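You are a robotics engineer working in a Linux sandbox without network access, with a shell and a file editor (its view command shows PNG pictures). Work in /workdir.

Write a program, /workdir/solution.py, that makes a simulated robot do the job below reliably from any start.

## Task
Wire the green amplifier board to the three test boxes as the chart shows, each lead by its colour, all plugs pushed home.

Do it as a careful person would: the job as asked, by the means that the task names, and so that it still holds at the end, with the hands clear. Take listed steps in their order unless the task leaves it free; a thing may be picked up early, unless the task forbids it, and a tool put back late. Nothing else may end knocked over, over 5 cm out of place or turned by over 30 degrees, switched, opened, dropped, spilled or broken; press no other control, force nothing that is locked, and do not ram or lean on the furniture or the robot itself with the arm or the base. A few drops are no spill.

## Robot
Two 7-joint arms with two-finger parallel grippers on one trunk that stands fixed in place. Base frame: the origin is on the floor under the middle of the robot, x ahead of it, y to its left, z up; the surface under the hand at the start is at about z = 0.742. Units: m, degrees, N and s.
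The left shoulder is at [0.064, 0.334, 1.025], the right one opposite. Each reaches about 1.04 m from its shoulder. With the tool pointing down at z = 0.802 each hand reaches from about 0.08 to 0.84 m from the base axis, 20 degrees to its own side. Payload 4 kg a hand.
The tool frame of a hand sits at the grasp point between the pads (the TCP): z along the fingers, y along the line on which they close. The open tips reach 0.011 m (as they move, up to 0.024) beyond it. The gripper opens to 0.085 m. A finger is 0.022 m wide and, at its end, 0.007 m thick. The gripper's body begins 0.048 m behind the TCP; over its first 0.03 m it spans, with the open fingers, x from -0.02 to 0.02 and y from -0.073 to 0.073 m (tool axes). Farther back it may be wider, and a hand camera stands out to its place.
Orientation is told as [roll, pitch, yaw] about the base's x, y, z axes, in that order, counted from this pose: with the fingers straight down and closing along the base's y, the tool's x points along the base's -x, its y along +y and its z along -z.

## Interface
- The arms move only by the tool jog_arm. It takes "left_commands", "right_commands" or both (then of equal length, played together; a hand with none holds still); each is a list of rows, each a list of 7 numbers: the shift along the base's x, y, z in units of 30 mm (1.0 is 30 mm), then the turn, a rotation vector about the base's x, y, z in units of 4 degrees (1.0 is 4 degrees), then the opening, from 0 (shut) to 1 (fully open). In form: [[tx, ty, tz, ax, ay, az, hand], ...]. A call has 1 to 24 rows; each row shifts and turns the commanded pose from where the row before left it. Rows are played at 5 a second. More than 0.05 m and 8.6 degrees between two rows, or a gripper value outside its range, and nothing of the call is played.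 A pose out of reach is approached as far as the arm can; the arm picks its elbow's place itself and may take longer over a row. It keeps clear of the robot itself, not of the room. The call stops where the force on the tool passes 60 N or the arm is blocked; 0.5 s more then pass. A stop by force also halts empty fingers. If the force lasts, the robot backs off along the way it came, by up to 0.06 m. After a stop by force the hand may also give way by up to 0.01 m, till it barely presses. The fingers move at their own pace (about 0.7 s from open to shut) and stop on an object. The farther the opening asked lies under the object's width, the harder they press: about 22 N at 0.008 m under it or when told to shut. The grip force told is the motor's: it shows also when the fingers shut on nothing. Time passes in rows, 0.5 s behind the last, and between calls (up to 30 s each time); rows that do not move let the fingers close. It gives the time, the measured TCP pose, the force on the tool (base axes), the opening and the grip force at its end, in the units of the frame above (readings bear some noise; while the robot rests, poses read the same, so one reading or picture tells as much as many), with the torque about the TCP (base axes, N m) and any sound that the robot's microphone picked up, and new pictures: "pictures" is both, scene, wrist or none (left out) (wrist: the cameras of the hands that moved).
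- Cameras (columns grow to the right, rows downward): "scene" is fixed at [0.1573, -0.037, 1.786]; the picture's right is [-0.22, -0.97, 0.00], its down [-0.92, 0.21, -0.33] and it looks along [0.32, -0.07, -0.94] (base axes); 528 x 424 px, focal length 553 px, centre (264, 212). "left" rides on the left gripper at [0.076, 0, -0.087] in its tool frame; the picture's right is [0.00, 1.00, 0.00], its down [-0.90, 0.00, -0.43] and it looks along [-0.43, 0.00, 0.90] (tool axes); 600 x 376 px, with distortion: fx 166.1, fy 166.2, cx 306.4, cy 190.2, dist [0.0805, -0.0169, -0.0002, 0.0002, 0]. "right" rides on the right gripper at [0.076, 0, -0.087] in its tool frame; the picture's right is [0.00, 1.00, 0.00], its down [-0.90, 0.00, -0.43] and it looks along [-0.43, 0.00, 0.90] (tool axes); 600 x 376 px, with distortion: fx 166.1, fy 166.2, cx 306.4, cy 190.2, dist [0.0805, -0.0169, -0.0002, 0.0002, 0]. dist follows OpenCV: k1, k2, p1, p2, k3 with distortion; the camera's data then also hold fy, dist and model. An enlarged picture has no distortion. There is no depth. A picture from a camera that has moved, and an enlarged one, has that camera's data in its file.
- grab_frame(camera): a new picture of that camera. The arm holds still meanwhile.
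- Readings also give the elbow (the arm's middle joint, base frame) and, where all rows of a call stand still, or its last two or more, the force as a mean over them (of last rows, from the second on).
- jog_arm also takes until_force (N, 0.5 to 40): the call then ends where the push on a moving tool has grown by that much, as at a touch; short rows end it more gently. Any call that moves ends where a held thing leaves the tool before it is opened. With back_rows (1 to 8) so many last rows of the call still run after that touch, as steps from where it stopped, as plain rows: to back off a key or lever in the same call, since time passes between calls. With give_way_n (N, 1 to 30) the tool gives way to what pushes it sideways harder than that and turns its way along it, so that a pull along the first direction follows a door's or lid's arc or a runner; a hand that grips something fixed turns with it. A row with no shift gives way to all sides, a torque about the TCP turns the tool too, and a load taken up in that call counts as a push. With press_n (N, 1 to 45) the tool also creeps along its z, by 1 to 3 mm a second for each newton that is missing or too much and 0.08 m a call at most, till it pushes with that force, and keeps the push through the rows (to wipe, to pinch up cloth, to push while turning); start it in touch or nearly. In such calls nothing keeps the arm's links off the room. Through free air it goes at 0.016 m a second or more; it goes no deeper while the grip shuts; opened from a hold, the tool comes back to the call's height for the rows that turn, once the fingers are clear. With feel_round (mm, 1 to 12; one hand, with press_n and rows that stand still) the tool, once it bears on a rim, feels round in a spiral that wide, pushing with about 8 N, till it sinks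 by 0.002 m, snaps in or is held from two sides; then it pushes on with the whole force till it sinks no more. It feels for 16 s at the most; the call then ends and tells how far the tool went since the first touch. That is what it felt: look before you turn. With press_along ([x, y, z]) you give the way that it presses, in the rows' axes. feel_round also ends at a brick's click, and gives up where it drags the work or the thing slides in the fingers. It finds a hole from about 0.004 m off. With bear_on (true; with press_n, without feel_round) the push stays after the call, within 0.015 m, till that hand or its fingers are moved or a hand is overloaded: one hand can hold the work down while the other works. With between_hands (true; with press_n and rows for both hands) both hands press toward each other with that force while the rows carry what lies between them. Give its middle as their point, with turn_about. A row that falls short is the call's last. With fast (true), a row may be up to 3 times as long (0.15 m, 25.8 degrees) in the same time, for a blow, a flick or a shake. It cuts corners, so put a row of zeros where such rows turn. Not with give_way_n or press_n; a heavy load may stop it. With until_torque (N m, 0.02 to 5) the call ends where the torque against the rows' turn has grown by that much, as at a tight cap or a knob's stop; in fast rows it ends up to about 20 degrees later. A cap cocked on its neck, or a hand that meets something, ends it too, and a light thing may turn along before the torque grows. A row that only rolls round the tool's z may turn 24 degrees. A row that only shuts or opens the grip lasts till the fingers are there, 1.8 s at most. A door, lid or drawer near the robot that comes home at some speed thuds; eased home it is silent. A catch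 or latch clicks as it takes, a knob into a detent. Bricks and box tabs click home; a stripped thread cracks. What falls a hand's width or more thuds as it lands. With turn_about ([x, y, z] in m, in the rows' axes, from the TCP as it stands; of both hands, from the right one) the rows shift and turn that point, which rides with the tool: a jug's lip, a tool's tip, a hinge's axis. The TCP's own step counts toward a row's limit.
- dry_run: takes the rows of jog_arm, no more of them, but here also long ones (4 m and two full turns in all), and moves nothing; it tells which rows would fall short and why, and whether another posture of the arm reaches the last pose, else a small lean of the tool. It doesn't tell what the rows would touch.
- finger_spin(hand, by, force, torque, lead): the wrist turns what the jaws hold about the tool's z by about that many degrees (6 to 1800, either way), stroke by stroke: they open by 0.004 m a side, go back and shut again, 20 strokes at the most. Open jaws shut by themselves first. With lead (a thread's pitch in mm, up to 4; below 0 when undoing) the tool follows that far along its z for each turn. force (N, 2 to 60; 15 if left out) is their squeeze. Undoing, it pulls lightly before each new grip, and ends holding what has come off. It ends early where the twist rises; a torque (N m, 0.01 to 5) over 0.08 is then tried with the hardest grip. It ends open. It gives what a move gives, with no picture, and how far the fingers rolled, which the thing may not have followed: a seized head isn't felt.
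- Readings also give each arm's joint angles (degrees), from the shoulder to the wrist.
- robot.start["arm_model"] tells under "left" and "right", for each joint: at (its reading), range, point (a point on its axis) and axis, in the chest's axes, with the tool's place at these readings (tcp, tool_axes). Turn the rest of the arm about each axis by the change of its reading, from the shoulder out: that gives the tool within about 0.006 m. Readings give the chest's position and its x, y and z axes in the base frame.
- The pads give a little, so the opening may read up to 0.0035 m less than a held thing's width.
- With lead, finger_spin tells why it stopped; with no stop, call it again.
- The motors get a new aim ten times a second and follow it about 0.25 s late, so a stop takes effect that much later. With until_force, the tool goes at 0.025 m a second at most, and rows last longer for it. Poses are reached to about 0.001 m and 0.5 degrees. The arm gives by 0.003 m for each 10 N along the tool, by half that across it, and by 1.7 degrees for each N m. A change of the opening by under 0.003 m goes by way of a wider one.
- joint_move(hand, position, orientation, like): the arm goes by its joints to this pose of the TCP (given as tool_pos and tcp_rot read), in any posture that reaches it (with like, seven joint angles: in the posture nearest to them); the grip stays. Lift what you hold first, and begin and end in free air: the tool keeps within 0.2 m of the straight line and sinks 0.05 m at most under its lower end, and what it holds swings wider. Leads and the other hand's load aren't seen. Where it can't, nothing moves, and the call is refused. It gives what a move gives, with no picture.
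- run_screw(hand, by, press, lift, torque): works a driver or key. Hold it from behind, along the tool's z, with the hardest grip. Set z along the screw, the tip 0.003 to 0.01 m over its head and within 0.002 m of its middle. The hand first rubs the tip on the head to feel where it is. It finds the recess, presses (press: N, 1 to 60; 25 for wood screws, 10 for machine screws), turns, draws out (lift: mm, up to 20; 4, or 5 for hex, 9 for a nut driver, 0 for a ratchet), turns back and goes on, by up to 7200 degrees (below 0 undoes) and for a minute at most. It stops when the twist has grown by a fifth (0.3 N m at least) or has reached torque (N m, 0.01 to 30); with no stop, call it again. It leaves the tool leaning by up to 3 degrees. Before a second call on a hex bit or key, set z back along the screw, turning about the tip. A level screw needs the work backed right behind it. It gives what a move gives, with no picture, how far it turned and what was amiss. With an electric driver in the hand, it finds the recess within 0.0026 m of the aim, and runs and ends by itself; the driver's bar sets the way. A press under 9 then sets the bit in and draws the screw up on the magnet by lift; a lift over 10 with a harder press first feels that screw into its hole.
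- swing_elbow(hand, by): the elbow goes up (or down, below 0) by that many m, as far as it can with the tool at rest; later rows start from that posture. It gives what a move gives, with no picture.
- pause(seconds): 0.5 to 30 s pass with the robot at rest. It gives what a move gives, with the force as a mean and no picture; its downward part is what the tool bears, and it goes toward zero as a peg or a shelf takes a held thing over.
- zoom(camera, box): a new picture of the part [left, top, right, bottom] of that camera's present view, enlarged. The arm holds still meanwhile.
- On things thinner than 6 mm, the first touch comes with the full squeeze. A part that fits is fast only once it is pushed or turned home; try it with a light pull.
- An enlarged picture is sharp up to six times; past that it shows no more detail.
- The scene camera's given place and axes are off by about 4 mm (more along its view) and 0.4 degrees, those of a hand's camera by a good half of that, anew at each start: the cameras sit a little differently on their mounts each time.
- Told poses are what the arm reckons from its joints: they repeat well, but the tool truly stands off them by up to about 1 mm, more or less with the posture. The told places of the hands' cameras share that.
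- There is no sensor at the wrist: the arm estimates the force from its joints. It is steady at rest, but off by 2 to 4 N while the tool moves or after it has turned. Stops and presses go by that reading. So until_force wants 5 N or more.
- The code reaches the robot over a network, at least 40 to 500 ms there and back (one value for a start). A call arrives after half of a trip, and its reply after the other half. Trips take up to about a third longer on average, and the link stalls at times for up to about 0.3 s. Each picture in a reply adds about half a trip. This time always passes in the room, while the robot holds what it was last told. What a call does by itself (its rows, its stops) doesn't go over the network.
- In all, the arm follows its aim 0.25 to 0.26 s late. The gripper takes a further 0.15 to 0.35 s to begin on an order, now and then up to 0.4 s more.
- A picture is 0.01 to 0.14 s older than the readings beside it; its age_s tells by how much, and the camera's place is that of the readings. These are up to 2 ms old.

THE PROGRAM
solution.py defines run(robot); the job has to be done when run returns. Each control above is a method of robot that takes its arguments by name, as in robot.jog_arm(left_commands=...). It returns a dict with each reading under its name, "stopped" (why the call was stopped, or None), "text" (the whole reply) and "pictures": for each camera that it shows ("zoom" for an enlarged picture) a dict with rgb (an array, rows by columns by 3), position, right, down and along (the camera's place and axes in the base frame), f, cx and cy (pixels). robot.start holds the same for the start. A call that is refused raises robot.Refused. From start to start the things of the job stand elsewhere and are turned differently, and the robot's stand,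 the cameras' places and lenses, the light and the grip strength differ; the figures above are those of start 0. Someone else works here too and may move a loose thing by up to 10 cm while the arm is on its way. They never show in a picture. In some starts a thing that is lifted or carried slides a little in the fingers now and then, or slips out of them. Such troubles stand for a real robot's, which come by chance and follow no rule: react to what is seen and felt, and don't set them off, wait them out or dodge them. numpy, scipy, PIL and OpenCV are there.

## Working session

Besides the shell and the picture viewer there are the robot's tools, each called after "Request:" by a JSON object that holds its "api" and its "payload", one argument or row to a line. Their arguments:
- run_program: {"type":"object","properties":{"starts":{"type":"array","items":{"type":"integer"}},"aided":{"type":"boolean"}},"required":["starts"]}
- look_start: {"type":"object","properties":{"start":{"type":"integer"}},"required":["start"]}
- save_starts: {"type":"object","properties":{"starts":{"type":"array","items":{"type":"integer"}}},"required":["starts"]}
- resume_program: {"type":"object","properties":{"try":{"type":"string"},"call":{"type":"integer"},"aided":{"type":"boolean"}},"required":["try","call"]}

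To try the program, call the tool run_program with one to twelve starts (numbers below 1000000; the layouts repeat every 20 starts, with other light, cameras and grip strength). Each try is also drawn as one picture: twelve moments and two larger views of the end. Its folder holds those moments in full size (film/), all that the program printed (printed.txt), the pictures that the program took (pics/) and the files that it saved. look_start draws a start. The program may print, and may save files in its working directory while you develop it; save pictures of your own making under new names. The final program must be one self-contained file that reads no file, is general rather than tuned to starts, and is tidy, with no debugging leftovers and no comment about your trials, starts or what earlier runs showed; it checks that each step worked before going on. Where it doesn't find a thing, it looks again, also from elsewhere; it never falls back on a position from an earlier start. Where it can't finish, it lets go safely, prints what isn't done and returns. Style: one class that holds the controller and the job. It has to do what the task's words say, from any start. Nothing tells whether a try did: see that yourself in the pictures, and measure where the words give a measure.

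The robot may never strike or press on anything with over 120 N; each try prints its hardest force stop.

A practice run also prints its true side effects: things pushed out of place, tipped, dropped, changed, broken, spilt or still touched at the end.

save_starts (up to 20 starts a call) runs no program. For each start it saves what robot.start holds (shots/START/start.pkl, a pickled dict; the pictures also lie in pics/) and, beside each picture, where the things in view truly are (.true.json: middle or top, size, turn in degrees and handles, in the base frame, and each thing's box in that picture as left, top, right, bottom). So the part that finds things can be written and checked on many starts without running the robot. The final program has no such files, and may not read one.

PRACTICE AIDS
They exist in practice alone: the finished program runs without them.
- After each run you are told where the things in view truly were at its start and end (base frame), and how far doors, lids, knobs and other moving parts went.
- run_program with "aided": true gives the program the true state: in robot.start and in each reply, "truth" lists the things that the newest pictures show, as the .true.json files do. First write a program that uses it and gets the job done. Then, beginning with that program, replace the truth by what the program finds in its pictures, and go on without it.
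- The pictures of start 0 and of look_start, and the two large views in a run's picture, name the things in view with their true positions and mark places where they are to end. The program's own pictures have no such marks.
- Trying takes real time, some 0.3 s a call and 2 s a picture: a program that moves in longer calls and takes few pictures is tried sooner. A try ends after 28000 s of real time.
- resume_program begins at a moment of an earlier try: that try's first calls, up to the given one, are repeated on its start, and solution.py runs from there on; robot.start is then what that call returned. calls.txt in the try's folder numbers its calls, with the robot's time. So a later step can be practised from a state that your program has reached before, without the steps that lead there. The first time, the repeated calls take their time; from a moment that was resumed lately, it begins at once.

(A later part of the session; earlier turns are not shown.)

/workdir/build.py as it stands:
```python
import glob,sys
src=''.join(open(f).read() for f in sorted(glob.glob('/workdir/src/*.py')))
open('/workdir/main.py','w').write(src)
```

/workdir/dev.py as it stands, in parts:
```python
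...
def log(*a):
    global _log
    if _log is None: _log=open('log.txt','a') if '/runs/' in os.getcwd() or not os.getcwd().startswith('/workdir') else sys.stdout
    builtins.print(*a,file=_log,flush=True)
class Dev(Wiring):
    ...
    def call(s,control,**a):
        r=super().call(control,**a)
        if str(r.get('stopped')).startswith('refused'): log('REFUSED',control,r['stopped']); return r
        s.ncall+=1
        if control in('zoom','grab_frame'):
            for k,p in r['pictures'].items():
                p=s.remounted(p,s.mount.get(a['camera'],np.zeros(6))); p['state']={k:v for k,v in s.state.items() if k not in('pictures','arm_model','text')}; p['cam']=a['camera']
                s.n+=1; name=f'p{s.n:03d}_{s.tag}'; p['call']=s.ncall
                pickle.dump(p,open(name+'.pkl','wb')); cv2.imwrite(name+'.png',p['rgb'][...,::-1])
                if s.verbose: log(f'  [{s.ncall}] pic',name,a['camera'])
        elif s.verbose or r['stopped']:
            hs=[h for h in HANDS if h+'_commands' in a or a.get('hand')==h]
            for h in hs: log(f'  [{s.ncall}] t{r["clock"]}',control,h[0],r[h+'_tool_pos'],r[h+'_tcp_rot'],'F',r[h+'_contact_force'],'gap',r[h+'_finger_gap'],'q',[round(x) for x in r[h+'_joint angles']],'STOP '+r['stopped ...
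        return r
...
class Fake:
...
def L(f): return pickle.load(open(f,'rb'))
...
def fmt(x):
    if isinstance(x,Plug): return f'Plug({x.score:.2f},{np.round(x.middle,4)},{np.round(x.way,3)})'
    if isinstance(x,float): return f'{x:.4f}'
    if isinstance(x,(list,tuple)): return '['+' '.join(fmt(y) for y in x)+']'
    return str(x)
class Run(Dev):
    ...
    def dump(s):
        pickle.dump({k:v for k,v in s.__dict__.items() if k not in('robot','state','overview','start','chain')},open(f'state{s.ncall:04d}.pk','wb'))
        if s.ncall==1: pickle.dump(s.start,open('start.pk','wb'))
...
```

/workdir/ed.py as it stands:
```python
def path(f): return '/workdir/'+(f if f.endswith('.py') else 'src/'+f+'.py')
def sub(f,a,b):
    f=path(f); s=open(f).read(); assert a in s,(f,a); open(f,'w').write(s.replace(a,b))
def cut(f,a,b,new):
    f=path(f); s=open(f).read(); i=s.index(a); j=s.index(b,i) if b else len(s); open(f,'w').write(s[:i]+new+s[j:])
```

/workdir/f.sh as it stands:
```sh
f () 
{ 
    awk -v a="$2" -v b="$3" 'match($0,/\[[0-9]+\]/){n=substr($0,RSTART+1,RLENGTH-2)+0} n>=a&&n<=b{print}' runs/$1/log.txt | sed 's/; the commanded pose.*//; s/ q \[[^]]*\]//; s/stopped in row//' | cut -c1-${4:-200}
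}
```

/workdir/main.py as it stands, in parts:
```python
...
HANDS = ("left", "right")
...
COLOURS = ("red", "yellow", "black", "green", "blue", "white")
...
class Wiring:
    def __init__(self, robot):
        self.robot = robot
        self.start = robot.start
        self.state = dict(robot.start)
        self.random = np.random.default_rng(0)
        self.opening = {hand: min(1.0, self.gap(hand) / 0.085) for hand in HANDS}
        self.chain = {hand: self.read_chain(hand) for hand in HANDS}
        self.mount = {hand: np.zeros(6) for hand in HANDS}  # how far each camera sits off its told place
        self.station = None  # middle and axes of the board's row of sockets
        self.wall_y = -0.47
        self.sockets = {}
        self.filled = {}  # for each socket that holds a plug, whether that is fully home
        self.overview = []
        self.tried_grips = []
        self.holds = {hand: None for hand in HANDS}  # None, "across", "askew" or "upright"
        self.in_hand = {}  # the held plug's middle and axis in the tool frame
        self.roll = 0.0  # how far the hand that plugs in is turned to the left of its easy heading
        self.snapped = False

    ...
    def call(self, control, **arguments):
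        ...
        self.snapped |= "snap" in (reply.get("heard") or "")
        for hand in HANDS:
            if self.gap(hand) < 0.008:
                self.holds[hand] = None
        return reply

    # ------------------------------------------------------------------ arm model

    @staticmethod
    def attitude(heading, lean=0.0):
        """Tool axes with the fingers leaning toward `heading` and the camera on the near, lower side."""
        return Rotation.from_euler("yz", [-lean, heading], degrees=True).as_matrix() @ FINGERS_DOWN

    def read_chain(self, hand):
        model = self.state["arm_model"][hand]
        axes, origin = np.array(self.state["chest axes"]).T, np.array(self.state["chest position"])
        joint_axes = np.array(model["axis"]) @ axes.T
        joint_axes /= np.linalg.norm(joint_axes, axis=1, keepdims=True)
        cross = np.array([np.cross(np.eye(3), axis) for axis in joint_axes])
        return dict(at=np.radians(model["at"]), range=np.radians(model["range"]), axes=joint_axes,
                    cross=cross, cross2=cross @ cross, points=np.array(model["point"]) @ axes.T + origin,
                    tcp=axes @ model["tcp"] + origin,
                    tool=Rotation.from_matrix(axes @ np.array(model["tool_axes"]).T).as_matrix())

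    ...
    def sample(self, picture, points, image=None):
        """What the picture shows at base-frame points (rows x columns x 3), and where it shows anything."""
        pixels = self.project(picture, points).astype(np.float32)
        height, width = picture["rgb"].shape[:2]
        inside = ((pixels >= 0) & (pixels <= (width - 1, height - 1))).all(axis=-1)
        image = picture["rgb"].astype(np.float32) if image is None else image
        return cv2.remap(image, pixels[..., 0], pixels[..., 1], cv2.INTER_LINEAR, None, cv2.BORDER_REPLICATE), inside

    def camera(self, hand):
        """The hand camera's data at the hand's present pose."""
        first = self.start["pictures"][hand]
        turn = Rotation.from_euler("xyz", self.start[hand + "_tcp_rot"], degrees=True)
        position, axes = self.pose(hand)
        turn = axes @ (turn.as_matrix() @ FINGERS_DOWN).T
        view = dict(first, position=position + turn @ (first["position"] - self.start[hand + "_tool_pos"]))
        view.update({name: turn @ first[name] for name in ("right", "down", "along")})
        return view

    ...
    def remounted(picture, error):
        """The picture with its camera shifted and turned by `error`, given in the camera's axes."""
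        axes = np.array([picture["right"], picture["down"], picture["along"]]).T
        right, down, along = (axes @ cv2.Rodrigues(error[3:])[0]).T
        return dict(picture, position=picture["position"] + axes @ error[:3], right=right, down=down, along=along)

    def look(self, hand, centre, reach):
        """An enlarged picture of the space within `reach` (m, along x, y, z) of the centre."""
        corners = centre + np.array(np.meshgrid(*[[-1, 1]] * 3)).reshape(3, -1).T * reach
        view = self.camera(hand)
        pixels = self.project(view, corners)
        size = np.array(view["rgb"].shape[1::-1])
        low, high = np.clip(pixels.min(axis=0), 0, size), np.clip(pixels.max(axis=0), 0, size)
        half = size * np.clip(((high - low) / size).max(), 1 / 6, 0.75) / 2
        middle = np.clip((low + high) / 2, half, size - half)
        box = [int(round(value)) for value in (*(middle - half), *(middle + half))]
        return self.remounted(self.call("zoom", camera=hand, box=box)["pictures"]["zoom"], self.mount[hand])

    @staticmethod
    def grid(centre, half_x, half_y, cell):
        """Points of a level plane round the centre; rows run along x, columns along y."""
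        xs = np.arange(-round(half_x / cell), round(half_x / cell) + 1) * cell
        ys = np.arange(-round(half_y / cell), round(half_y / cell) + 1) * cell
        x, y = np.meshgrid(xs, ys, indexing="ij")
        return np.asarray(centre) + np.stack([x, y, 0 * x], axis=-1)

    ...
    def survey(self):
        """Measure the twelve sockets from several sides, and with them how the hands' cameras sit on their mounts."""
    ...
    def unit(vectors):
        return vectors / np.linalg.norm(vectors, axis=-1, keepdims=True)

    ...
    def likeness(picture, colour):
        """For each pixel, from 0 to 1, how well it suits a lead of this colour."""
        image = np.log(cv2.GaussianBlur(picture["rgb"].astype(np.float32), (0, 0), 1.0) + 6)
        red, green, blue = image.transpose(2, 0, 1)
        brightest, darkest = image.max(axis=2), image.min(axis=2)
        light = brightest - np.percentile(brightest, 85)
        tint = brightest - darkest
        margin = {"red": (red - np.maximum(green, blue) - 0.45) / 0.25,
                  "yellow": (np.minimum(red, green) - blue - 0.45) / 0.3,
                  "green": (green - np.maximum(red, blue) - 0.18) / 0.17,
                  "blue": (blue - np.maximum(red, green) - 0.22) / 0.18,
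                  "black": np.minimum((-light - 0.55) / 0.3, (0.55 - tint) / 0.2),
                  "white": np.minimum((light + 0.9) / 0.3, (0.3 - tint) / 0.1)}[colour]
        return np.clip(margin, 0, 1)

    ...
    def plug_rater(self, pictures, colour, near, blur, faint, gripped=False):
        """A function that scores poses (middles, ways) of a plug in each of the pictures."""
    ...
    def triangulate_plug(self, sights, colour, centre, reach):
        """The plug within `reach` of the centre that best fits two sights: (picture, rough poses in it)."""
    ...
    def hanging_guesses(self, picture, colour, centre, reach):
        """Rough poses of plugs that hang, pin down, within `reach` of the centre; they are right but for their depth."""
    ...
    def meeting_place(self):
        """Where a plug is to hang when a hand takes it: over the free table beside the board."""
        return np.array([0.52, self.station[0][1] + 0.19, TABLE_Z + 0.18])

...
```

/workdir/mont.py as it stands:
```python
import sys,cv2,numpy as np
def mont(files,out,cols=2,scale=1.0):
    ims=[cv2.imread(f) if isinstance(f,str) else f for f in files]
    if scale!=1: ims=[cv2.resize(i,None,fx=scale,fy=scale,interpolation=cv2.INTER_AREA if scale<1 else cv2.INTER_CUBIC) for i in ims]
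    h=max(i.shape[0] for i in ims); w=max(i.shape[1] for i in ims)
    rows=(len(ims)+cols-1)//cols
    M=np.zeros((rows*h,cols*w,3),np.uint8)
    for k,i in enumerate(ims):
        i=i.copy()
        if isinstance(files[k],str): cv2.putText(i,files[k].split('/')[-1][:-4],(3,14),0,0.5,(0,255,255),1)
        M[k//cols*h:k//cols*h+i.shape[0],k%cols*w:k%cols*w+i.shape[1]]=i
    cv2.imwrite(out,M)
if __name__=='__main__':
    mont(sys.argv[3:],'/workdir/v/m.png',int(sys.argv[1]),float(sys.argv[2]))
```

```bash
cd /workdir && export OMP_NUM_THREADS=1; cp main.py old/main024.py; PYTHONPATH=. python3 - <<'E'
from ed import *
sub('50_plugs','''        image = np.log(cv2.GaussianBlur(picture["rgb"].astype(np.float32), (0, 0), 1.0) + 6)
''','''        image = np.log(cv2.GaussianBlur(picture["rgb"].astype(np.float32), (0, 0), 1.0) + 6) - picture["cast"]
''')
sub('50_plugs','np.maximum(green, blue) - 0.45) / 0.25','np.maximum(green, blue) - 0.4) / 0.25')
sub('50_plugs','blue - 0.45) / 0.3','blue - 0.36) / 0.3')
sub('50_plugs','np.maximum(red, blue) - 0.18) / 0.17','np.maximum(red, blue) - 0.13) / 0.15')
sub('50_plugs','np.maximum(red, green) - 0.22) / 0.18','np.maximum(red, green) - 0.3) / 0.18')
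sub('50_plugs','(0.3 - tint) / 0.1)','(0.23 - tint) / 0.09)')
sub('30_camera','''        return self.remounted(self.call("zoom", camera=hand, box=box)["pictures"]["zoom"], self.mount[hand])
''','''        picture = self.call("zoom", camera=hand, box=box)["pictures"]["zoom"]
        return dict(self.remounted(picture, self.mount[hand]), cast=self.cast[hand])
''')
sub('30_camera','''    def camera(self, hand):
''','''    @staticmethod
    def colour_cast(picture):
        """The logarithmic tint of camera and light, from a wide picture; most of the room is grey."""
        tones = np.log(picture["rgb"].reshape(-1, 3).astype(np.float32) + 6)
        return np.median(tones - tones[:, 1:2], axis=0)

    def camera(self, hand):
''')
sub('10_head','''        self.station = None''','''        self.cast = {hand: self.colour_cast(self.start["pictures"][hand]) for hand in HANDS}
        self.station = None''')
sub('dev.py',"p['cam']=a['camera']","p['cam']=a['camera']; p['cast']=s.cast.get(a['camera'],0)")
E
python3 build.py; cat > t_wb3.py <<'E'
from dev import *
import glob,re,collections,importlib.util
sp=importlib.util.spec_from_file_location('om','old/main024.py'); om=importlib.util.module_from_spec(sp); sp.loader.exec_module(om)
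D=collections.defaultdict(list)
for run in sorted(glob.glob('runs/02[24]*')):
    f=Fake(0); f.start=L(run+'/start.pk'); w=Wiring(f); o=om.Wiring(f); pics=[]
    for l in open(run+'/log.txt'):
        m=re.search(r'pic (\S+)',l)
        if m: pics.append(m[1])
        m=re.match(r'NOTE \[\d+\] (lying|hanging) Plug\(([\d.]+),\[(.*?)\],\[(.*?)\]',l)
        if m and float(m[2])>0.2:
            col=[c for c in COLOURS if c[:3]==pics[-1][5:8]][0]; mid,way=(np.array(m[k].split(),float) for k in(3,4))
            ps=[L(f'{run}/{x}.pkl') for x in pics[-(2 if m[1]=='hanging' else 1):]]
            for p in ps: p['cast']=w.cast[p['cam']]
            D[m[1],col].append([x.plug_rater(ps,col,mid,0.0002,0.25)(mid[None],w.unit(way)[None]).min() for x in(o,w)])
for k,v in sorted(D.items()): v=np.array(v); print(k,len(v),'old',np.percentile(v[:,0],[0,20,50]).round(2),'new',np.percentile(v[:,1],[0,20,50]).round(2))
R='runs/024_start38/'; f.start=L(R+'start.pk'); w=Wiring(f); w.__dict__.update(L(R+'state0463.pk')); S=[]
for n in list(range(101,108))+list(range(123,129)):
    g=glob.glob(R+f'p{n}*hanging.pkl')
    if not g: S=[]; continue
    p=L(g[0]); p['cast']=w.cast[p['cam']]; S.append((p,w.hanging_guesses(p,'white',w.meeting_place(),0.05)))
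    if len(S)>1: print(n,fmt(w.triangulate_plug(S[-2:],'white',w.meeting_place(),0.06)))
E
python3 t_wb3.py
```

```text
('hanging', 'black') 16 old [0.36 0.58 0.65] new [0.36 0.58 0.64]
('hanging', 'blue') 17 old [0.29 0.42 0.58] new [0.29 0.49 0.58]
('hanging', 'green') 21 old [0.21 0.41 0.54] new [0.21 0.41 0.54]
('hanging', 'red') 20 old [0.28 0.56 0.65] new [0.28 0.56 0.65]
('hanging', 'white') 20 old [0.24 0.29 0.39] new [0.25 0.3  0.4 ]
('hanging', 'yellow') 22 old [0.24 0.47 0.6 ] new [0.24 0.47 0.6 ]
('lying', 'black') 8 old [0.42 0.5  0.53] new [0.42 0.5  0.52]
('lying', 'blue') 21 old [0.41 0.54 0.58] new [0.41 0.54 0.58]
('lying', 'green') 8 old [0.49 0.52 0.54] new [0.49 0.52 0.54]
('lying', 'red') 10 old [0.54 0.56 0.58] new [0.54 0.56 0.58]
('lying', 'white') 10 old [0.4  0.5  0.56] new [0.51 0.54 0.56]
('lying', 'yellow') 10 old [0.44 0.58 0.6 ] new [0.44 0.58 0.6 ]
102 Plug(0.12,[0.5523 0.1475 0.8982],[-0.225  0.968 -0.109])
103 Plug(0.11,[0.4884 0.1596 0.8918],[ 0.141 -0.512  0.847])
104 Plug(0.41,[0.5255 0.1109 0.9231],[-0.361 -0.3    0.883])
105 Plug(0.35,[0.5254 0.1112 0.9229],[-0.365 -0.297  0.882])
106 Plug(0.30,[0.5245 0.1131 0.9212],[-0.373 -0.29   0.882])
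107 Plug(0.30,[0.5247 0.1124 0.9218],[-0.377 -0.289  0.88 ])
123 Plug(0.21,[0.4288 0.1084 0.9334],[-0.466  0.522  0.714])
124 Plug(0.48,[0.5399 0.1083 0.9461],[0.317 0.274 0.908])
125 Plug(0.12,[0.4982 0.1567 0.9178],[0.122 0.669 0.733])
126 Plug(0.41,[0.5401 0.1082 0.9461],[0.314 0.276 0.908])
127 Plug(0.42,[0.5398 0.1074 0.9462],[0.32  0.284 0.904])
128 Plug(0.41,[0.5398 0.1075 0.9465],[0.325 0.275 0.905])
```

```bash
cd /workdir && . ./f.sh; f 024_start45 255 445 150 | grep "NOTE\|<<\|HEARD\|STOP\|>>" | grep -v " ring \| roll \|lying"; ls runs/024_start45/*gre*stands*png runs/024_start45/*gre*aim*png | tr '\n' ' '
```

```text
<< take_hanging True cpu 7.8
NOTE [258] STEP green take True {'left': 'across', 'right': 'upright'}
>> let_hang [left] [258]
<< let_hang True cpu 0.1
NOTE [262] STEP green let go True {'left': None, 'right': 'upright'}
>> take_hanging [left green 0] [262]
NOTE [268] hanging Plug(0.48,[0.5198 0.1307 0.918 ],[-0.247 -0.26   0.934]) [-0.0002  0.0107 -0.004 ]
<< find_hanging Plug(0.48,[0.5198 0.1307 0.918 ],[-0.247 -0.26   0.934]) cpu 4.7
NOTE [268] take [0 35.0000] 0.0247
NOTE [272] grip left 0.6497 [0.0051 0.0003 0.0208] [-0.5893 -0.0089 -0.8079] 36.1083 0.0090 was [0.0055 0.     0.0193] [-0.5762 -0.     -0.8173] 0.649
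<< take_hanging True cpu 7.4
NOTE [275] STEP green take True {'left': 'upright', 'right': 'upright'}
>> plug_in [left green [board 2] 0] [275]
NOTE [281] pushed 1.0405 [0.0156 0.0102 0.    ] [0. 0. 0.]
NOTE [286] grip left 0.4331 [0.0046 0.001  0.0207] [-0.5856 -0.0035 -0.8106] 35.8478 0.0086 was [0.0051 0.0003 0.0208] [-0.5893 -0.0089 -0.8079] 0.463
NOTE [288] depth 0.0057
NOTE [289] pressed 21 0.0161 False
   HEARD snap
NOTE [290] pressed 27 0.0227 True
NOTE [293] stands 0.2827 [0.     0.0003 0.0021]
   HEARD pop
<< plug_in False cpu 2.8
NOTE [294] STEP green first False {'left': 'upright', 'right': 'upright'}
>> plug_in [left green [board 2] 1] [294]
NOTE [299] grip left 0.3380 [0.0014 0.0004 0.016 ] [-0.5859  0.0003 -0.8104] 35.8658 0.0029 was [0.0046 0.001  0.0207] [-0.5856 -0.0035 -0.8106] 0.362
NOTE [309] grip left 0.3839 [0.0009 0.0002 0.0155] [-0.5846  0.0004 -0.8113] 35.7734 0.0022 was [0.0014 0.0004 0.016 ] [-0.5859  0.0003 -0.8104] 0.399
NOTE [311] depth 0.0049
NOTE [312] pressed 21 0.0163 False
NOTE [313] pressed 27 0.0170 False
NOTE [316] stands 0.2428 [0.0001 0.0005 0.0029]
<< plug_in False cpu 3.0
NOTE [317] STEP green first False {'left': 'upright', 'right': 'upright'}
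>> plug_in [left green [board 2] 2] [317]
NOTE [323] grip left 0.3904 [0.0006 0.0007 0.0149] [-0.5858  0.0051 -0.8104] 35.8591 0.0016 was [0.0009 0.0002 0.0155] [-0.5846  0.0004 -0.8113] 0.394
<< plug_in False cpu 1.0
NOTE [324] STEP green first False {'left': 'askew', 'right': 'upright'}
>> let_hang [left] [324]
<< let_hang True cpu 0.1
NOTE [332] STEP green let go True {'left': None, 'right': 'upright'}
>> take_hanging [left green 0] [332]
NOTE [338] hanging Plug(0.14,[0.519  0.0566 0.9466],[ 0.416 -0.039  0.908]) [-0.001  -0.0634  0.0246]
NOTE [340] hanging Plug(0.17,[0.5232 0.092  0.9436],[ 0.642  0.766 -0.031]) [ 0.0032 -0.028   0.0216]
NOTE [342] hanging Plug(0.21,[0.5258 0.1237 0.9259],[-0.572  0.301  0.763]) [0.0058 0.0037 0.0039]
NOTE [344] hanging Plug(0.54,[0.524  0.1223 0.9262],[-0.622  0.246  0.743]) [0.004  0.0023 0.0042]
<< find_hanging Plug(0.54,[0.524  0.1223 0.9262],[-0.622  0.246  0.743]) cpu 12.8
NOTE [344] take [20 35.0000] 0.1801
NOTE [348] grip left 0.6539 [0.0035 0.0006 0.0199] [-0.6144 -0.004  -0.789 ] 37.9059 0.0072 was [ 0.0047 -0.      0.0192] [-0.5895  0.     -0.8078] 0.
<< take_hanging True cpu 14.8
NOTE [352] STEP green take True {'left': 'upright', 'right': 'upright'}
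>> plug_in [left green [board 2] 3] [352]
NOTE [360] grip left 0.5155 [0.0035 0.0005 0.02  ] [-0.6135  0.0011 -0.7897] 37.8433 0.0072 was [0.0035 0.0006 0.0199] [-0.6144 -0.004  -0.789 ] 0.518
  [362] t784.6 jog_arm l [0.5488, -0.0505, 0.8268] [0.1, -37.9, -5.5] F [-1.7, 0.9, 1.9] gap 0.0115 STOP  8 (left hand): the force on the tool changed
NOTE [370] grip left 0.4866 [0.0035 0.0009 0.0201] [-0.6133 -0.0028 -0.7899] 37.8274 0.0073 was [0.0035 0.0005 0.02  ] [-0.6135  0.0011 -0.7897] 0.494
NOTE [372] depth 0.0053
NOTE [373] pressed 21 0.0155 False
   HEARD snap
NOTE [374] pressed 27 0.0209 True
NOTE [377] stands 0.2995 [-0.     -0.      0.0042]
   HEARD pop
<< plug_in False cpu 3.2
NOTE [378] STEP green first False {'left': 'upright', 'right': 'upright'}
>> plug_in [left green [board 2] 4] [378]
NOTE [383] grip left 0.3036 [0.0009 0.0005 0.016 ] [-0.6171  0.0044 -0.7869] 38.1047 0.0025 was [0.0035 0.0009 0.0201] [-0.6133 -0.0028 -0.7899] 0.362
  [385] t827.9 jog_arm l [0.5484, -0.0475, 0.8214] [-0.3, -37.8, -15.3] F [1.4, -0.1, 3.2] gap 0.0115 STOP  9 (left hand): the force on the tool chang
NOTE [393] grip left 0.3339 [0.0007 0.0008 0.0154] [-0.6183  0.0026 -0.786 ] 38.1888 0.0019 was [0.0009 0.0005 0.016 ] [-0.6171  0.0044 -0.7869] 0.362
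<< plug_in False cpu 2.4
NOTE [394] STEP green first False {'left': 'askew', 'right': 'upright'}
>> let_hang [left] [394]
<< let_hang True cpu 0.1
NOTE [401] STEP green let go True {'left': None, 'right': 'upright'}
>> take_hanging [left green 0] [401]
NOTE [407] hanging Plug(0.13,[0.4792 0.1171 0.9274],[-0.474  0.284  0.834]) [-0.0408 -0.0029  0.0054]
NOTE [409] hanging Plug(0.08,[0.4901 0.1251 0.9214],[0.544 0.837 0.059]) [-0.0299  0.0051 -0.0006]
NOTE [411] hanging Plug(0.30,[0.5181 0.1209 0.9278],[-0.6    0.311  0.738]) [-0.0019  0.0009  0.0058]
<< find_hanging Plug(0.30,[0.5181 0.1209 0.9278],[-0.6    0.311  0.738]) cpu 11.4
NOTE [411] take [20 35.0000] 0.1334
NOTE [415] grip left 0.6516 [0.0051 0.0002 0.0212] [-0.5657 -0.0062 -0.8246] 34.4498 0.0094 was [ 0.0061 -0.      0.0189] [-0.5884  0.     -0.8086] 0.
<< take_hanging True cpu 13.7
NOTE [419] STEP green take True {'left': 'upright', 'right': 'upright'}
>> plug_in [left green [board 2] 5] [419]
NOTE [428] grip left 0.4873 [0.0051 0.0006 0.0216] [-0.5629  0.0017 -0.8265] 34.2583 0.0097 was [0.0051 0.0002 0.0212] [-0.5657 -0.0062 -0.8246] 0.493
NOTE [438] grip left 0.4771 [0.005  0.0001 0.0215] [-0.5626  0.0019 -0.8267] 34.2353 0.0096 was [0.0051 0.0006 0.0216] [-0.5629  0.0017 -0.8265] 0.493
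NOTE [440] depth 0.0056
   HEARD snap
NOTE [441] pressed 21 0.0170 True
NOTE [443] stands 0.2596 [ 0.     -0.0003  0.0045]
runs/024_start45/p069_gre_aim.png runs/024_start45/p071_gre_aim.png runs/024_start45/p072_gre_aim.png runs/024_start45/p073_gre_stands_proud.png runs/024_start45/p074_gre_aim.png runs/024_start45/p075_gre_aim.png runs/024_start45/p077_gre_stands_proud.png runs/024_start45/p078_gre_aim.png runs/024_start45/p079_gre_aim.png runs/024_start45/p086_gre_aim.png runs/024_start45/p087_gre_aim.png runs/024_start45/p089_gre_stands_proud.png runs/024_start45/p090_gre_aim.png runs/024_start45/p091_gre_aim.png runs/024_start45/p098_gre_aim.png runs/024_start45/p099_gre_aim.png runs/024_start45/p101_gre_stands_proud.png runs/024_start45/p102_gre_aim.png runs/024_start45/p103_gre_aim.png runs/024_start45/p104_gre_stands_proud.png 
```

```bash
cd /workdir && R=runs/024_start45; python3 mont.py 3 0.75 $R/p071*.png $R/p072*.png $R/p073*.png $R/p075*.png $R/p077*.png $R/p087*.png $R/p089*.png $R/p103*.png $R/p104*.png; . ./f.sh; f 024_start45 281 294 170 | grep -v pic
```

```text
NOTE [281] pushed 1.0405 [0.0156 0.0102 0.    ] [0. 0. 0.]
  [282] t628.8 jog_arm l [0.5544, -0.0239, 0.9137] [-0.7, -35.8, -2.2] F [0.3, -2.3, -0.3] gap 0.0121 
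  [282] t628.8 jog_arm r [0.6293, -0.2009, 0.9165] [0.0, -14.9, 46.4] F [-0.4, -1.0, -0.3] gap 0.0121 
NOTE [283] ring [ 0.1058 -0.4513  0.    ] 0.9336
  [284] t631.0 jog_arm l [0.5402, -0.0484, 0.8883] [-0.5, -36.1, -5.0] F [-0.1, 0.8, -0.8] gap 0.0121 
  [284] t631.0 jog_arm r [0.628, -0.2001, 0.9172] [0.0, -14.9, 46.4] F [-0.4, -0.9, -0.2] gap 0.0121 
  [285] t632.9 jog_arm l [0.5401, -0.0502, 0.8385] [-1.0, -36.3, -4.8] F [-2.1, -1.0, -0.4] gap 0.0121 
  [285] t632.9 jog_arm r [0.6291, -0.2007, 0.9162] [0.0, -14.9, 46.4] F [-0.4, -1.0, -0.7] gap 0.0121 
NOTE [286] ring [0.874  0.2934 0.    ] 0.8960
NOTE [286] grip left 0.4331 [0.0046 0.001  0.0207] [-0.5856 -0.0035 -0.8106] 35.8478 0.0086 was [0.0051 0.0003 0.0208] [-0.5893 -0.0089 -0.8079] 0.4637 0.4331
  [287] t635.6 jog_arm l [0.5405, -0.0504, 0.8335] [-0.1, -36.1, -5.3] F [-0.1, -0.5, -0.5] gap 0.0121 
  [287] t635.6 jog_arm r [0.6286, -0.2001, 0.918] [-0.2, -15.2, 46.1] F [-0.5, -0.7, -0.8] gap 0.0121 
  [288] t637.7 jog_arm l [0.5402, -0.05, 0.8236] [-0.1, -36.4, -5.3] F [3.8, 0.1, 3.4] gap 0.0121 
NOTE [288] depth 0.0057
  [289] t640.4 jog_arm l [0.5408, -0.0504, 0.8132] [-0.1, -37.0, -5.1] F [-0.4, 4.0, 20.9] gap 0.0121 
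NOTE [289] pressed 21 0.0161 False
  [290] t643.1 jog_arm l [0.542, -0.0503, 0.8065] [-0.4, -37.3, -4.9] F [-1.5, 4.3, 27.0] gap 0.0121 
   HEARD snap
NOTE [290] pressed 27 0.0227 True
  [291] t644.0 jog_arm l [0.542, -0.0503, 0.8073] [-0.2, -36.7, -5.3] F [4.5, 0.9, 8.5] gap 0.0121 
  [292] t644.9 jog_arm l [0.5421, -0.0503, 0.8073] [-0.2, -36.5, -5.4] F [4.5, -0.1, 5.0] gap 0.0121 
NOTE [293] stands 0.2827 [0.     0.0003 0.0021]
  [294] t649.2 jog_arm l [0.5393, -0.0504, 0.8651] [-0.1, -35.8, -5.5] F [-0.4, 0.0, -0.5] gap 0.0121 
   HEARD pop
<< plug_in False cpu 2.8
NOTE [294] STEP green first False {'left': 'upright', 'right': 'upright'}
>> plug_in [left green [board 2] 1] [294]
NOTE [294] roll -10
```

View /workdir/v/m.png

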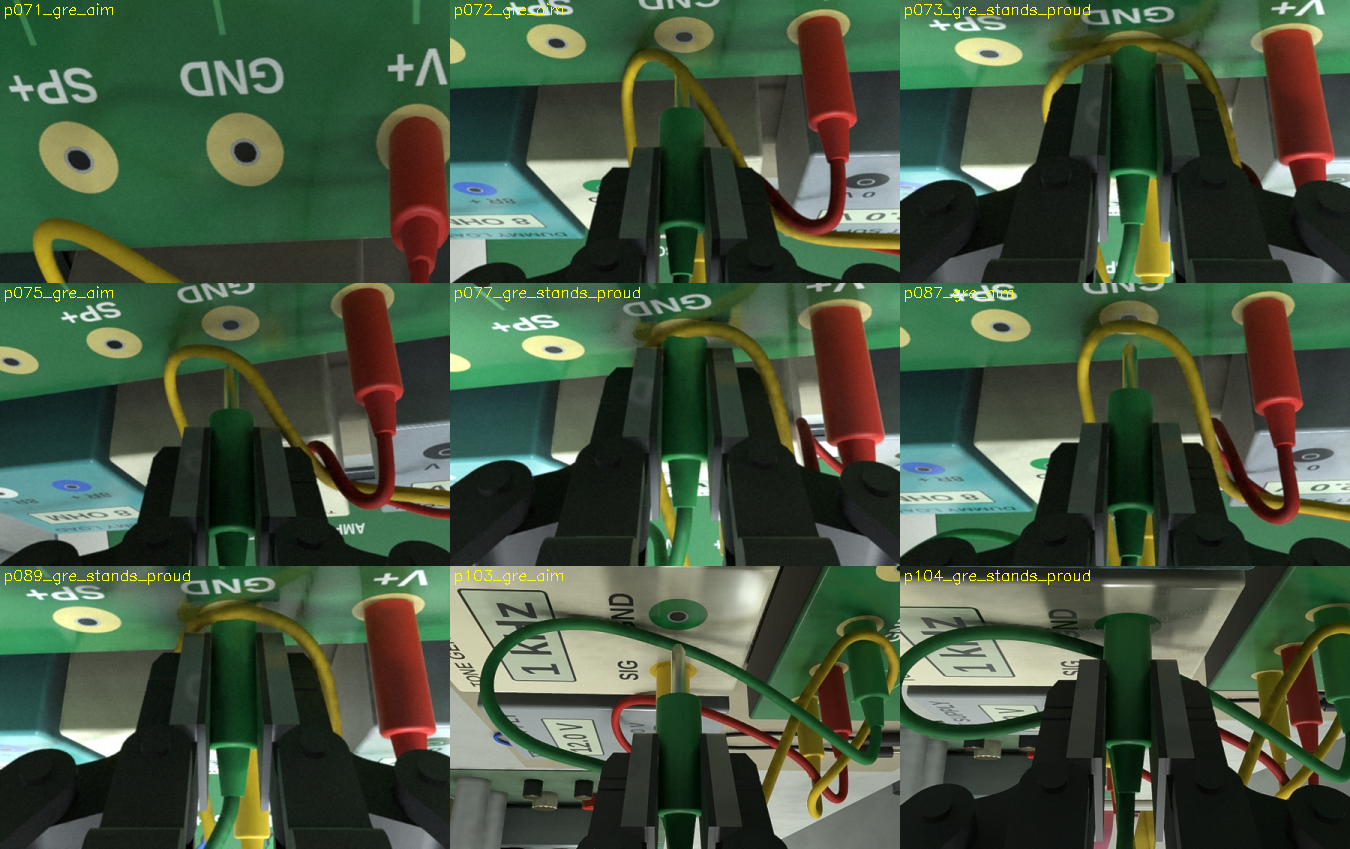

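```bash
cd /workdir && export OMP_NUM_THREADS=1; cat > t_st.py <<'E'
from dev import *
import glob,re
def data():
    D=[]
    for run in sorted(glob.glob('runs/020*')+glob.glob('runs/02[234]*')):
        if not os.path.exists(run+'/log.txt'): continue
        f=Fake(0)
        if os.path.exists(run+'/start.pk'): f.start=L(run+'/start.pk')
        w=Wiring(f); rings=[]; pic=None; tr=None
        for l in open(run+'/log.txt'):
            m=re.match(r'>> plug_in \[(\w+) (\w+) \[(\w+) (\d)\]',l)
            if m: hand,col,name=m[1],m[2],(m[3],int(m[4])); snap=False; pr=[]
            m=re.search(r'pic (\S+)',l)
            if m: pic=m[1]; tr=None
            if 'truth' in l[:14]: tr=eval(l.strip()[6:])
            m=re.search(r'\] pressed (\d+) (\S+) (\w+)',l)
            if m: pr.append(round(float(m[2])*1000,1)); snap=m[3]=='True'
            m=re.match(r'NOTE \[(\d+)\] stands (\S+) \[(.*)\]',l)
            if m:
                p=L(f'{run}/{pic}.pkl'); p['cast']=w.cast[p['cam']]; st=L(f'{run}/state{int(m[1]):04d}.pk'); s=st['sockets'][name]
                z=None
                if tr:
                    c=min((t[0] for t in tr),key=lambda c:np.linalg.norm(np.array(c)-s))
                    if np.linalg.norm((np.array(c)-s)[:2])<0.006: z=round((c[2]-(0.789 if name[0]=='board' else 0.809))*1000)
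                D.append(dict(run=run[5:],pic=pic,p=p,s=s,col=col,name=name,z=z,old=(float(m[2]),round(float(m[3].split()[2])*1000,1)),snap=snap,pr=pr))
    return D
if __name__=='__main__':
    D=data(); pickle.dump(D,open('stands.pk','wb')); print(len(D))
    for d in D:
        if d['z'] not in(0,None) or d['old'][1]>1 or not d['snap']: print(d['run'],d['pic'][:8],d['name'],'truth',d['z'],d['old'],d['snap'],d['pr'])
E
python3 t_st.py
```

```text
Traceback (most recent call last):
  File "/workdir/t_st.py", line 28, in <module>
    D=data(); pickle.dump(D,open('stands.pk','wb')); print(len(D))
  File "/workdir/t_st.py", line 20, in data
    p=L(f'{run}/{pic}.pkl'); p['cast']=w.cast[p['cam']]; st=L(f'{run}/state{int(m[1]):04d}.pk'); s=st['sockets'][name]
  File "/workdir/dev.py", line 36, in L
    def L(f): return pickle.load(open(f,'rb'))
                                 ~~~~^^^^^^^^
FileNotFoundError: [Errno 2] No such file or directory: 'runs/020_start17/None.pkl'
```

```bash
cd /workdir && export OMP_NUM_THREADS=1; sed -i "s/glob.glob('runs\/020\*')+//" t_st.py; python3 t_st.py; grep -c . runs/017_start0/log.txt; ls runs/017_start0 | grep -i "proud\|home\|seat\|plug_in" | head -5; grep -h "stands\|pressed" runs/020_start5/log.txt | tail -12
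```

```text
111
022_start25 p031_red ('board', 1) truth 1 (0.4701, -0.2) True [3.4, 20.4]
022_start25 p069_red ('board', 1) truth 1 (0.4939, -0.6) True [18.7]
022_start25 p092_yel ('board', 0) truth 1 (0.4301, -0.3) True [18.9]
022_start25 p153_whi ('box', 5) truth None (0.2563, 10.1) False [12.2, 24.2]
022_start25 p172_whi ('box', 5) truth None (0.2698, 1.4) True [14.0, 21.9]
022_start29 p054_yel ('board', 0) truth 2 (0.3774, 2.1) True [16.4, 17.2]
022_start29 p128_whi ('box', 5) truth None (0.216, 1.3) True [14.5, 18.3]
023_start25 p047_gre ('board', 2) truth 16 (0.2735, 15.2) False [3.7, 11.2]
023_start25 p060_gre ('board', 2) truth 17 (0.3817, 13.4) False [4.0, 6.5]
023_start25 p096_gre ('board', 2) truth 17 (0.3953, 15.9) False [3.3, 5.0]
024_start45 p073_gre ('board', 2) truth None (0.2827, 2.1) True [16.1, 22.7]
024_start45 p077_gre ('board', 2) truth None (0.2428, 2.9) False [16.3, 17.0]
024_start45 p089_gre ('board', 2) truth None (0.2995, 4.2) True [15.5, 20.9]
024_start45 p101_gre ('board', 2) truth None (0.2596, 4.5) True [17.0]
024_start49 p117_bla ('box', 1) truth None (0.2172, 8.9) True [15.9]
1135
p032_red_stands_proud.pkl
p032_red_stands_proud.png
p035_red_stands_proud.pkl
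p035_red_stands_proud.png
p046_bla_stands_proud.pkl
NOTE [277] stands 0.4299 [ 0.     -0.     -0.0014]
NOTE [332] pressed 21 0.0173 True
NOTE [334] stands 0.2997 [ 0.      0.0001 -0.0018]
NOTE [345] pressed 21 0.0155 False
NOTE [346] pressed 27 0.0213 True
NOTE [348] stands 0.3251 [ 0.0002 -0.0002  0.0024]
NOTE [454] pressed 21 0.0119 False
NOTE [455] pressed 27 0.0230 True
NOTE [457] stands 0.4076 [0.0001 0.0004 0.    ]
NOTE [468] pressed 21 0.0150 False
NOTE [469] pressed 27 0.0181 True
NOTE [471] stands 0.2465 [ 0.     -0.      0.0013]
```

```bash
cd /workdir && for r in runs/017* runs/020*; do echo == $r; grep -h "NOTE.*\(pressed\|stands\)" $r/log.txt | sed 's/NOTE \[[0-9]*\] //; s/pressed/p/; s/stands/s/; s/True/T/; s/False/F/' | awk '{if($1=="s"){gsub(/[][]/," "); printf "s%.2f/%.1f | ", $2,$NF*1000} else printf "%s:%.1f%s ", $2,$3*1000,$4}'; echo; done; for r in runs/02[24]*; do echo == $r; grep -h "NOTE.*\(pressed\|stands\)" $r/log.txt | sed 's/NOTE \[[0-9]*\] //; s/pressed/p/; s/stands/s/; s/True/T/; s/False/F/' | awk '{if($1=="s"){gsub(/[][]/," "); printf "s%.2f/%.1f | ", $2,$NF*1000} else printf "%s:%.1f%s ", $2,$3*1000,$4}'; echo; done
```

```text
== runs/017_start0
21:18.7T s0.53/-1.7 | 21:19.4T s0.53/-1.7 | 21:18.2T s0.55/0.2 | 21:16.9T s0.28/-1.1 | 21:17.5T s0.28/-2.0 | 21:17.8T s0.41/-0.7 | 21:18.0T s0.35/-0.8 | 21:15.6T s0.52/2.9 | 21:18.1T s0.45/-1.6 | 21:18.6T s0.50/-1.4 | 
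== runs/017_start14
21:18.3T s0.53/-0.2 | 21:16.8T s0.38/-0.7 | 21:17.5T s0.45/-2.0 | 21:18.9T s0.39/-1.3 | 21:14.3F 27:19.8T s0.57/-0.1 | 21:18.8T s0.41/-1.3 | 21:18.3T s0.53/-0.4 | 21:18.0T s0.47/-1.6 | 
== runs/017_start2
21:18.1T s0.55/-0.4 | 21:17.3T s0.39/-1.1 | 21:16.7T s0.56/-0.0 | 21:17.1T s0.44/-0.8 | 21:18.1T s0.52/0.1 | 21:18.5T s0.51/-1.6 | 21:17.8T s0.54/-0.0 | 21:17.4T s0.48/-0.1 | 
== runs/017_start9
21:16.8T s0.58/0.2 | 21:17.9T s0.60/-0.4 | 21:17.4T s0.41/-1.7 | 
== runs/020_start17
21:8.5F 27:20.3F s0.28/5.2 | 21:20.9T s0.46/0.1 | 21:18.2T s0.42/-1.5 | 21:18.2T s0.45/0.0 | 21:18.3T s0.39/-1.4 | 
== runs/020_start2
21:17.0T s0.48/-0.2 | 21:17.3T s0.16/0.1 | 21:17.5T s0.40/-1.8 | 21:17.4T s0.41/-1.5 | 21:18.0T s0.40/-0.9 | 21:17.4T s0.46/-0.5 | 21:18.1T s0.40/-1.4 | 21:18.1T s0.45/0.1 | 21:17.9T s0.42/-1.1 | 21:17.4T s0.33/-0.5 | 21:17.5T s0.28/-1.3 | 21:16.6T s0.48/-0.4 | 21:17.9T s0.19/14.3 | 
== runs/020_start5
21:17.7T s0.51/0.3 | 21:20.6T s0.44/-0.2 | 21:17.6T s0.41/-1.9 | 21:18.3T s0.41/-1.4 | 21:17.7T s0.44/0.0 | 21:15.7F 27:16.9T s0.47/2.0 | 21:16.8T s0.45/-0.3 | 21:18.6T s0.43/-1.4 | 21:17.3T s0.30/-1.8 | 21:15.5F 27:21.3T s0.33/2.4 | 21:11.9F 27:23.0T s0.41/0.0 | 21:15.0F 27:18.1T s0.25/1.3 | 
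== runs/020_start7
21:17.5T s0.49/-0.7 | 21:17.8T s0.42/-1.8 | 21:18.1T s0.48/-0.5 | 21:18.2T s0.43/-1.3 | 21:17.3T s0.43/-0.3 | 21:18.5T s0.43/-1.0 | 21:20.0T s0.46/-0.4 | 21:17.9T s0.42/-1.5 | 21:17.5T s0.35/0.2 | 21:18.9T s0.29/-2.3 | 21:18.5T s0.49/-0.2 | 21:17.6T s0.39/-1.5 | 
== runs/022_start25
21:3.4F 27:20.4T s0.47/-0.2 | 21:18.7T s0.49/-0.6 | 21:16.9T s0.46/-1.6 | 21:18.9T s0.43/-0.3 | 21:18.4T s0.44/-1.0 | 21:19.3T s0.32/-0.4 | 21:18.3T s0.38/-1.4 | 21:19.2T s0.45/-0.3 | 21:17.1T s0.32/-1.5 | 21:18.2T s0.27/-1.7 | 21:12.2F 27:24.2F s0.26/10.1 | 21:17.8T s0.26/-2.0 | 21:14.0F 27:21.9T s0.27/1.4 | 
== runs/022_start29
21:17.9T s0.49/-0.2 | 21:19.2T s0.48/-1.7 | 21:16.4F 27:17.2T s0.38/2.1 | 21:17.2T s0.27/0.7 | 21:17.2T s0.39/-1.5 | 21:18.6T s0.46/-0.2 | 21:18.0T s0.42/-1.6 | 21:18.6T s0.50/-0.2 | 21:17.6T s0.41/-1.6 | 21:17.1T s0.31/-0.1 | 21:14.5F 27:18.3T s0.22/1.3 | 21:19.0T s0.50/-0.5 | 21:18.4T s0.28/-1.3 | 
== runs/022_start34
21:3.1F 27:19.7T s0.44/-0.5 | 21:18.6T s0.40/-1.4 | 21:19.3T s0.35/0.6 | 21:17.9T s0.39/-1.5 | 21:18.6T s0.45/-0.3 | 21:18.7T s0.39/-1.6 | 21:17.1T s0.48/-0.2 | 21:17.3T s0.35/-1.5 | 21:17.5T s0.28/-1.8 | 21:17.2T s0.22/-1.7 | 21:18.2T s0.47/-0.2 | 21:17.9T s0.30/-1.8 | 
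== runs/022_start37
21:16.2T s0.51/-0.9 | 21:15.7F 27:18.5T s0.36/-1.0 | 21:16.6T s0.47/-0.1 | 21:18.4T s0.42/-1.2 | 21:17.5T s0.50/0.1 | 21:17.0T s0.40/-1.2 | 21:16.3T s0.24/-1.9 | 21:13.2F 27:19.2T s0.23/-2.3 | 
== runs/024_start38
21:18.3T s0.45/-0.5 | 21:17.3T s0.40/-1.7 | 21:18.2T s0.44/0.0 | 21:17.5T s0.42/-1.7 | 21:17.5T s0.45/0.2 | 21:17.4T s0.39/-1.1 | 21:18.0T s0.48/-0.4 | 21:17.9T s0.40/-1.8 | 21:17.5T s0.49/-0.2 | 21:17.8T s0.37/-1.6 | 
== runs/024_start40
21:18.7T s0.48/-0.2 | 21:16.7T s0.40/-1.7 | 21:18.3T s0.26/-2.1 | 21:17.8T s0.35/-1.5 | 21:17.3T s0.42/0.5 | 21:16.9T s0.41/0.9 | 21:18.4T s0.40/-0.3 | 21:17.7T s0.38/-1.7 | 21:18.7T s0.28/-0.2 | 21:17.7T s0.30/-0.3 | 21:18.1T s0.46/0.0 | 21:18.3T s0.31/0.1 | 
== runs/024_start45
21:18.2T s0.51/-0.8 | 21:17.1T s0.42/-0.7 | 21:18.0T s0.42/-2.1 | 21:19.8T s0.41/-0.5 | 21:16.1F 27:22.7T s0.28/2.1 | 21:16.3F 27:17.0F s0.24/2.9 | 21:15.5F 27:20.9T s0.30/4.2 | 21:17.0T s0.26/4.5 | 21:17.2T s0.32/-1.3 | 21:17.3T s0.47/-0.3 | 21:17.3T s0.36/-1.2 | 21:18.2T s0.27/-0.3 | 21:17.7T s0.34/-0.3 | 21:17.5T s0.49/0.2 | 21:17.7T s0.22/-2.1 | 
== runs/024_start49
21:17.4T s0.47/0.3 | 21:17.7T s0.41/-1.7 | 21:18.0T s0.42/-1.3 | 21:17.6T s0.42/0.5 | 21:18.1T s0.47/-0.6 | 21:17.1T s0.35/-1.5 | 21:17.8T s0.47/-0.4 | 21:17.5T s0.38/-1.6 | 21:18.2T s0.24/-2.4 | 21:18.1T s0.27/-2.0 | 21:17.5T s0.53/-0.4 | 21:15.9T s0.22/8.9 | 
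```

```bash
cd /workdir && export OMP_NUM_THREADS=1; cat > t_v.py <<'E'
from dev import *
import glob
R='runs/024_start40/'; w=Run(Fake(0)); w.__dict__.update(L(R+'state0040.pk')); ims=[]
for f in (glob.glob(R+'p001*.pkl')[0],sorted(glob.glob(R+'p*survey.pkl'))[2]):
    p=L(f); pts=w.grid(w.station[0],0.1,0.14,0.0005); v=w.sample(p,pts)[0].astype(np.uint8)[::-1,::-1,::-1].copy()
    for b in (-0.03,-0.04,0.018): cv2.line(v,(0,int(200-b/0.0005)),(560,int(200-b/0.0005)),(0,0,255),1)
    ims.append(v)
cv2.imwrite('v/m.png',np.hstack(ims))
E
python3 t_v.py
```

```text
(no output)
```

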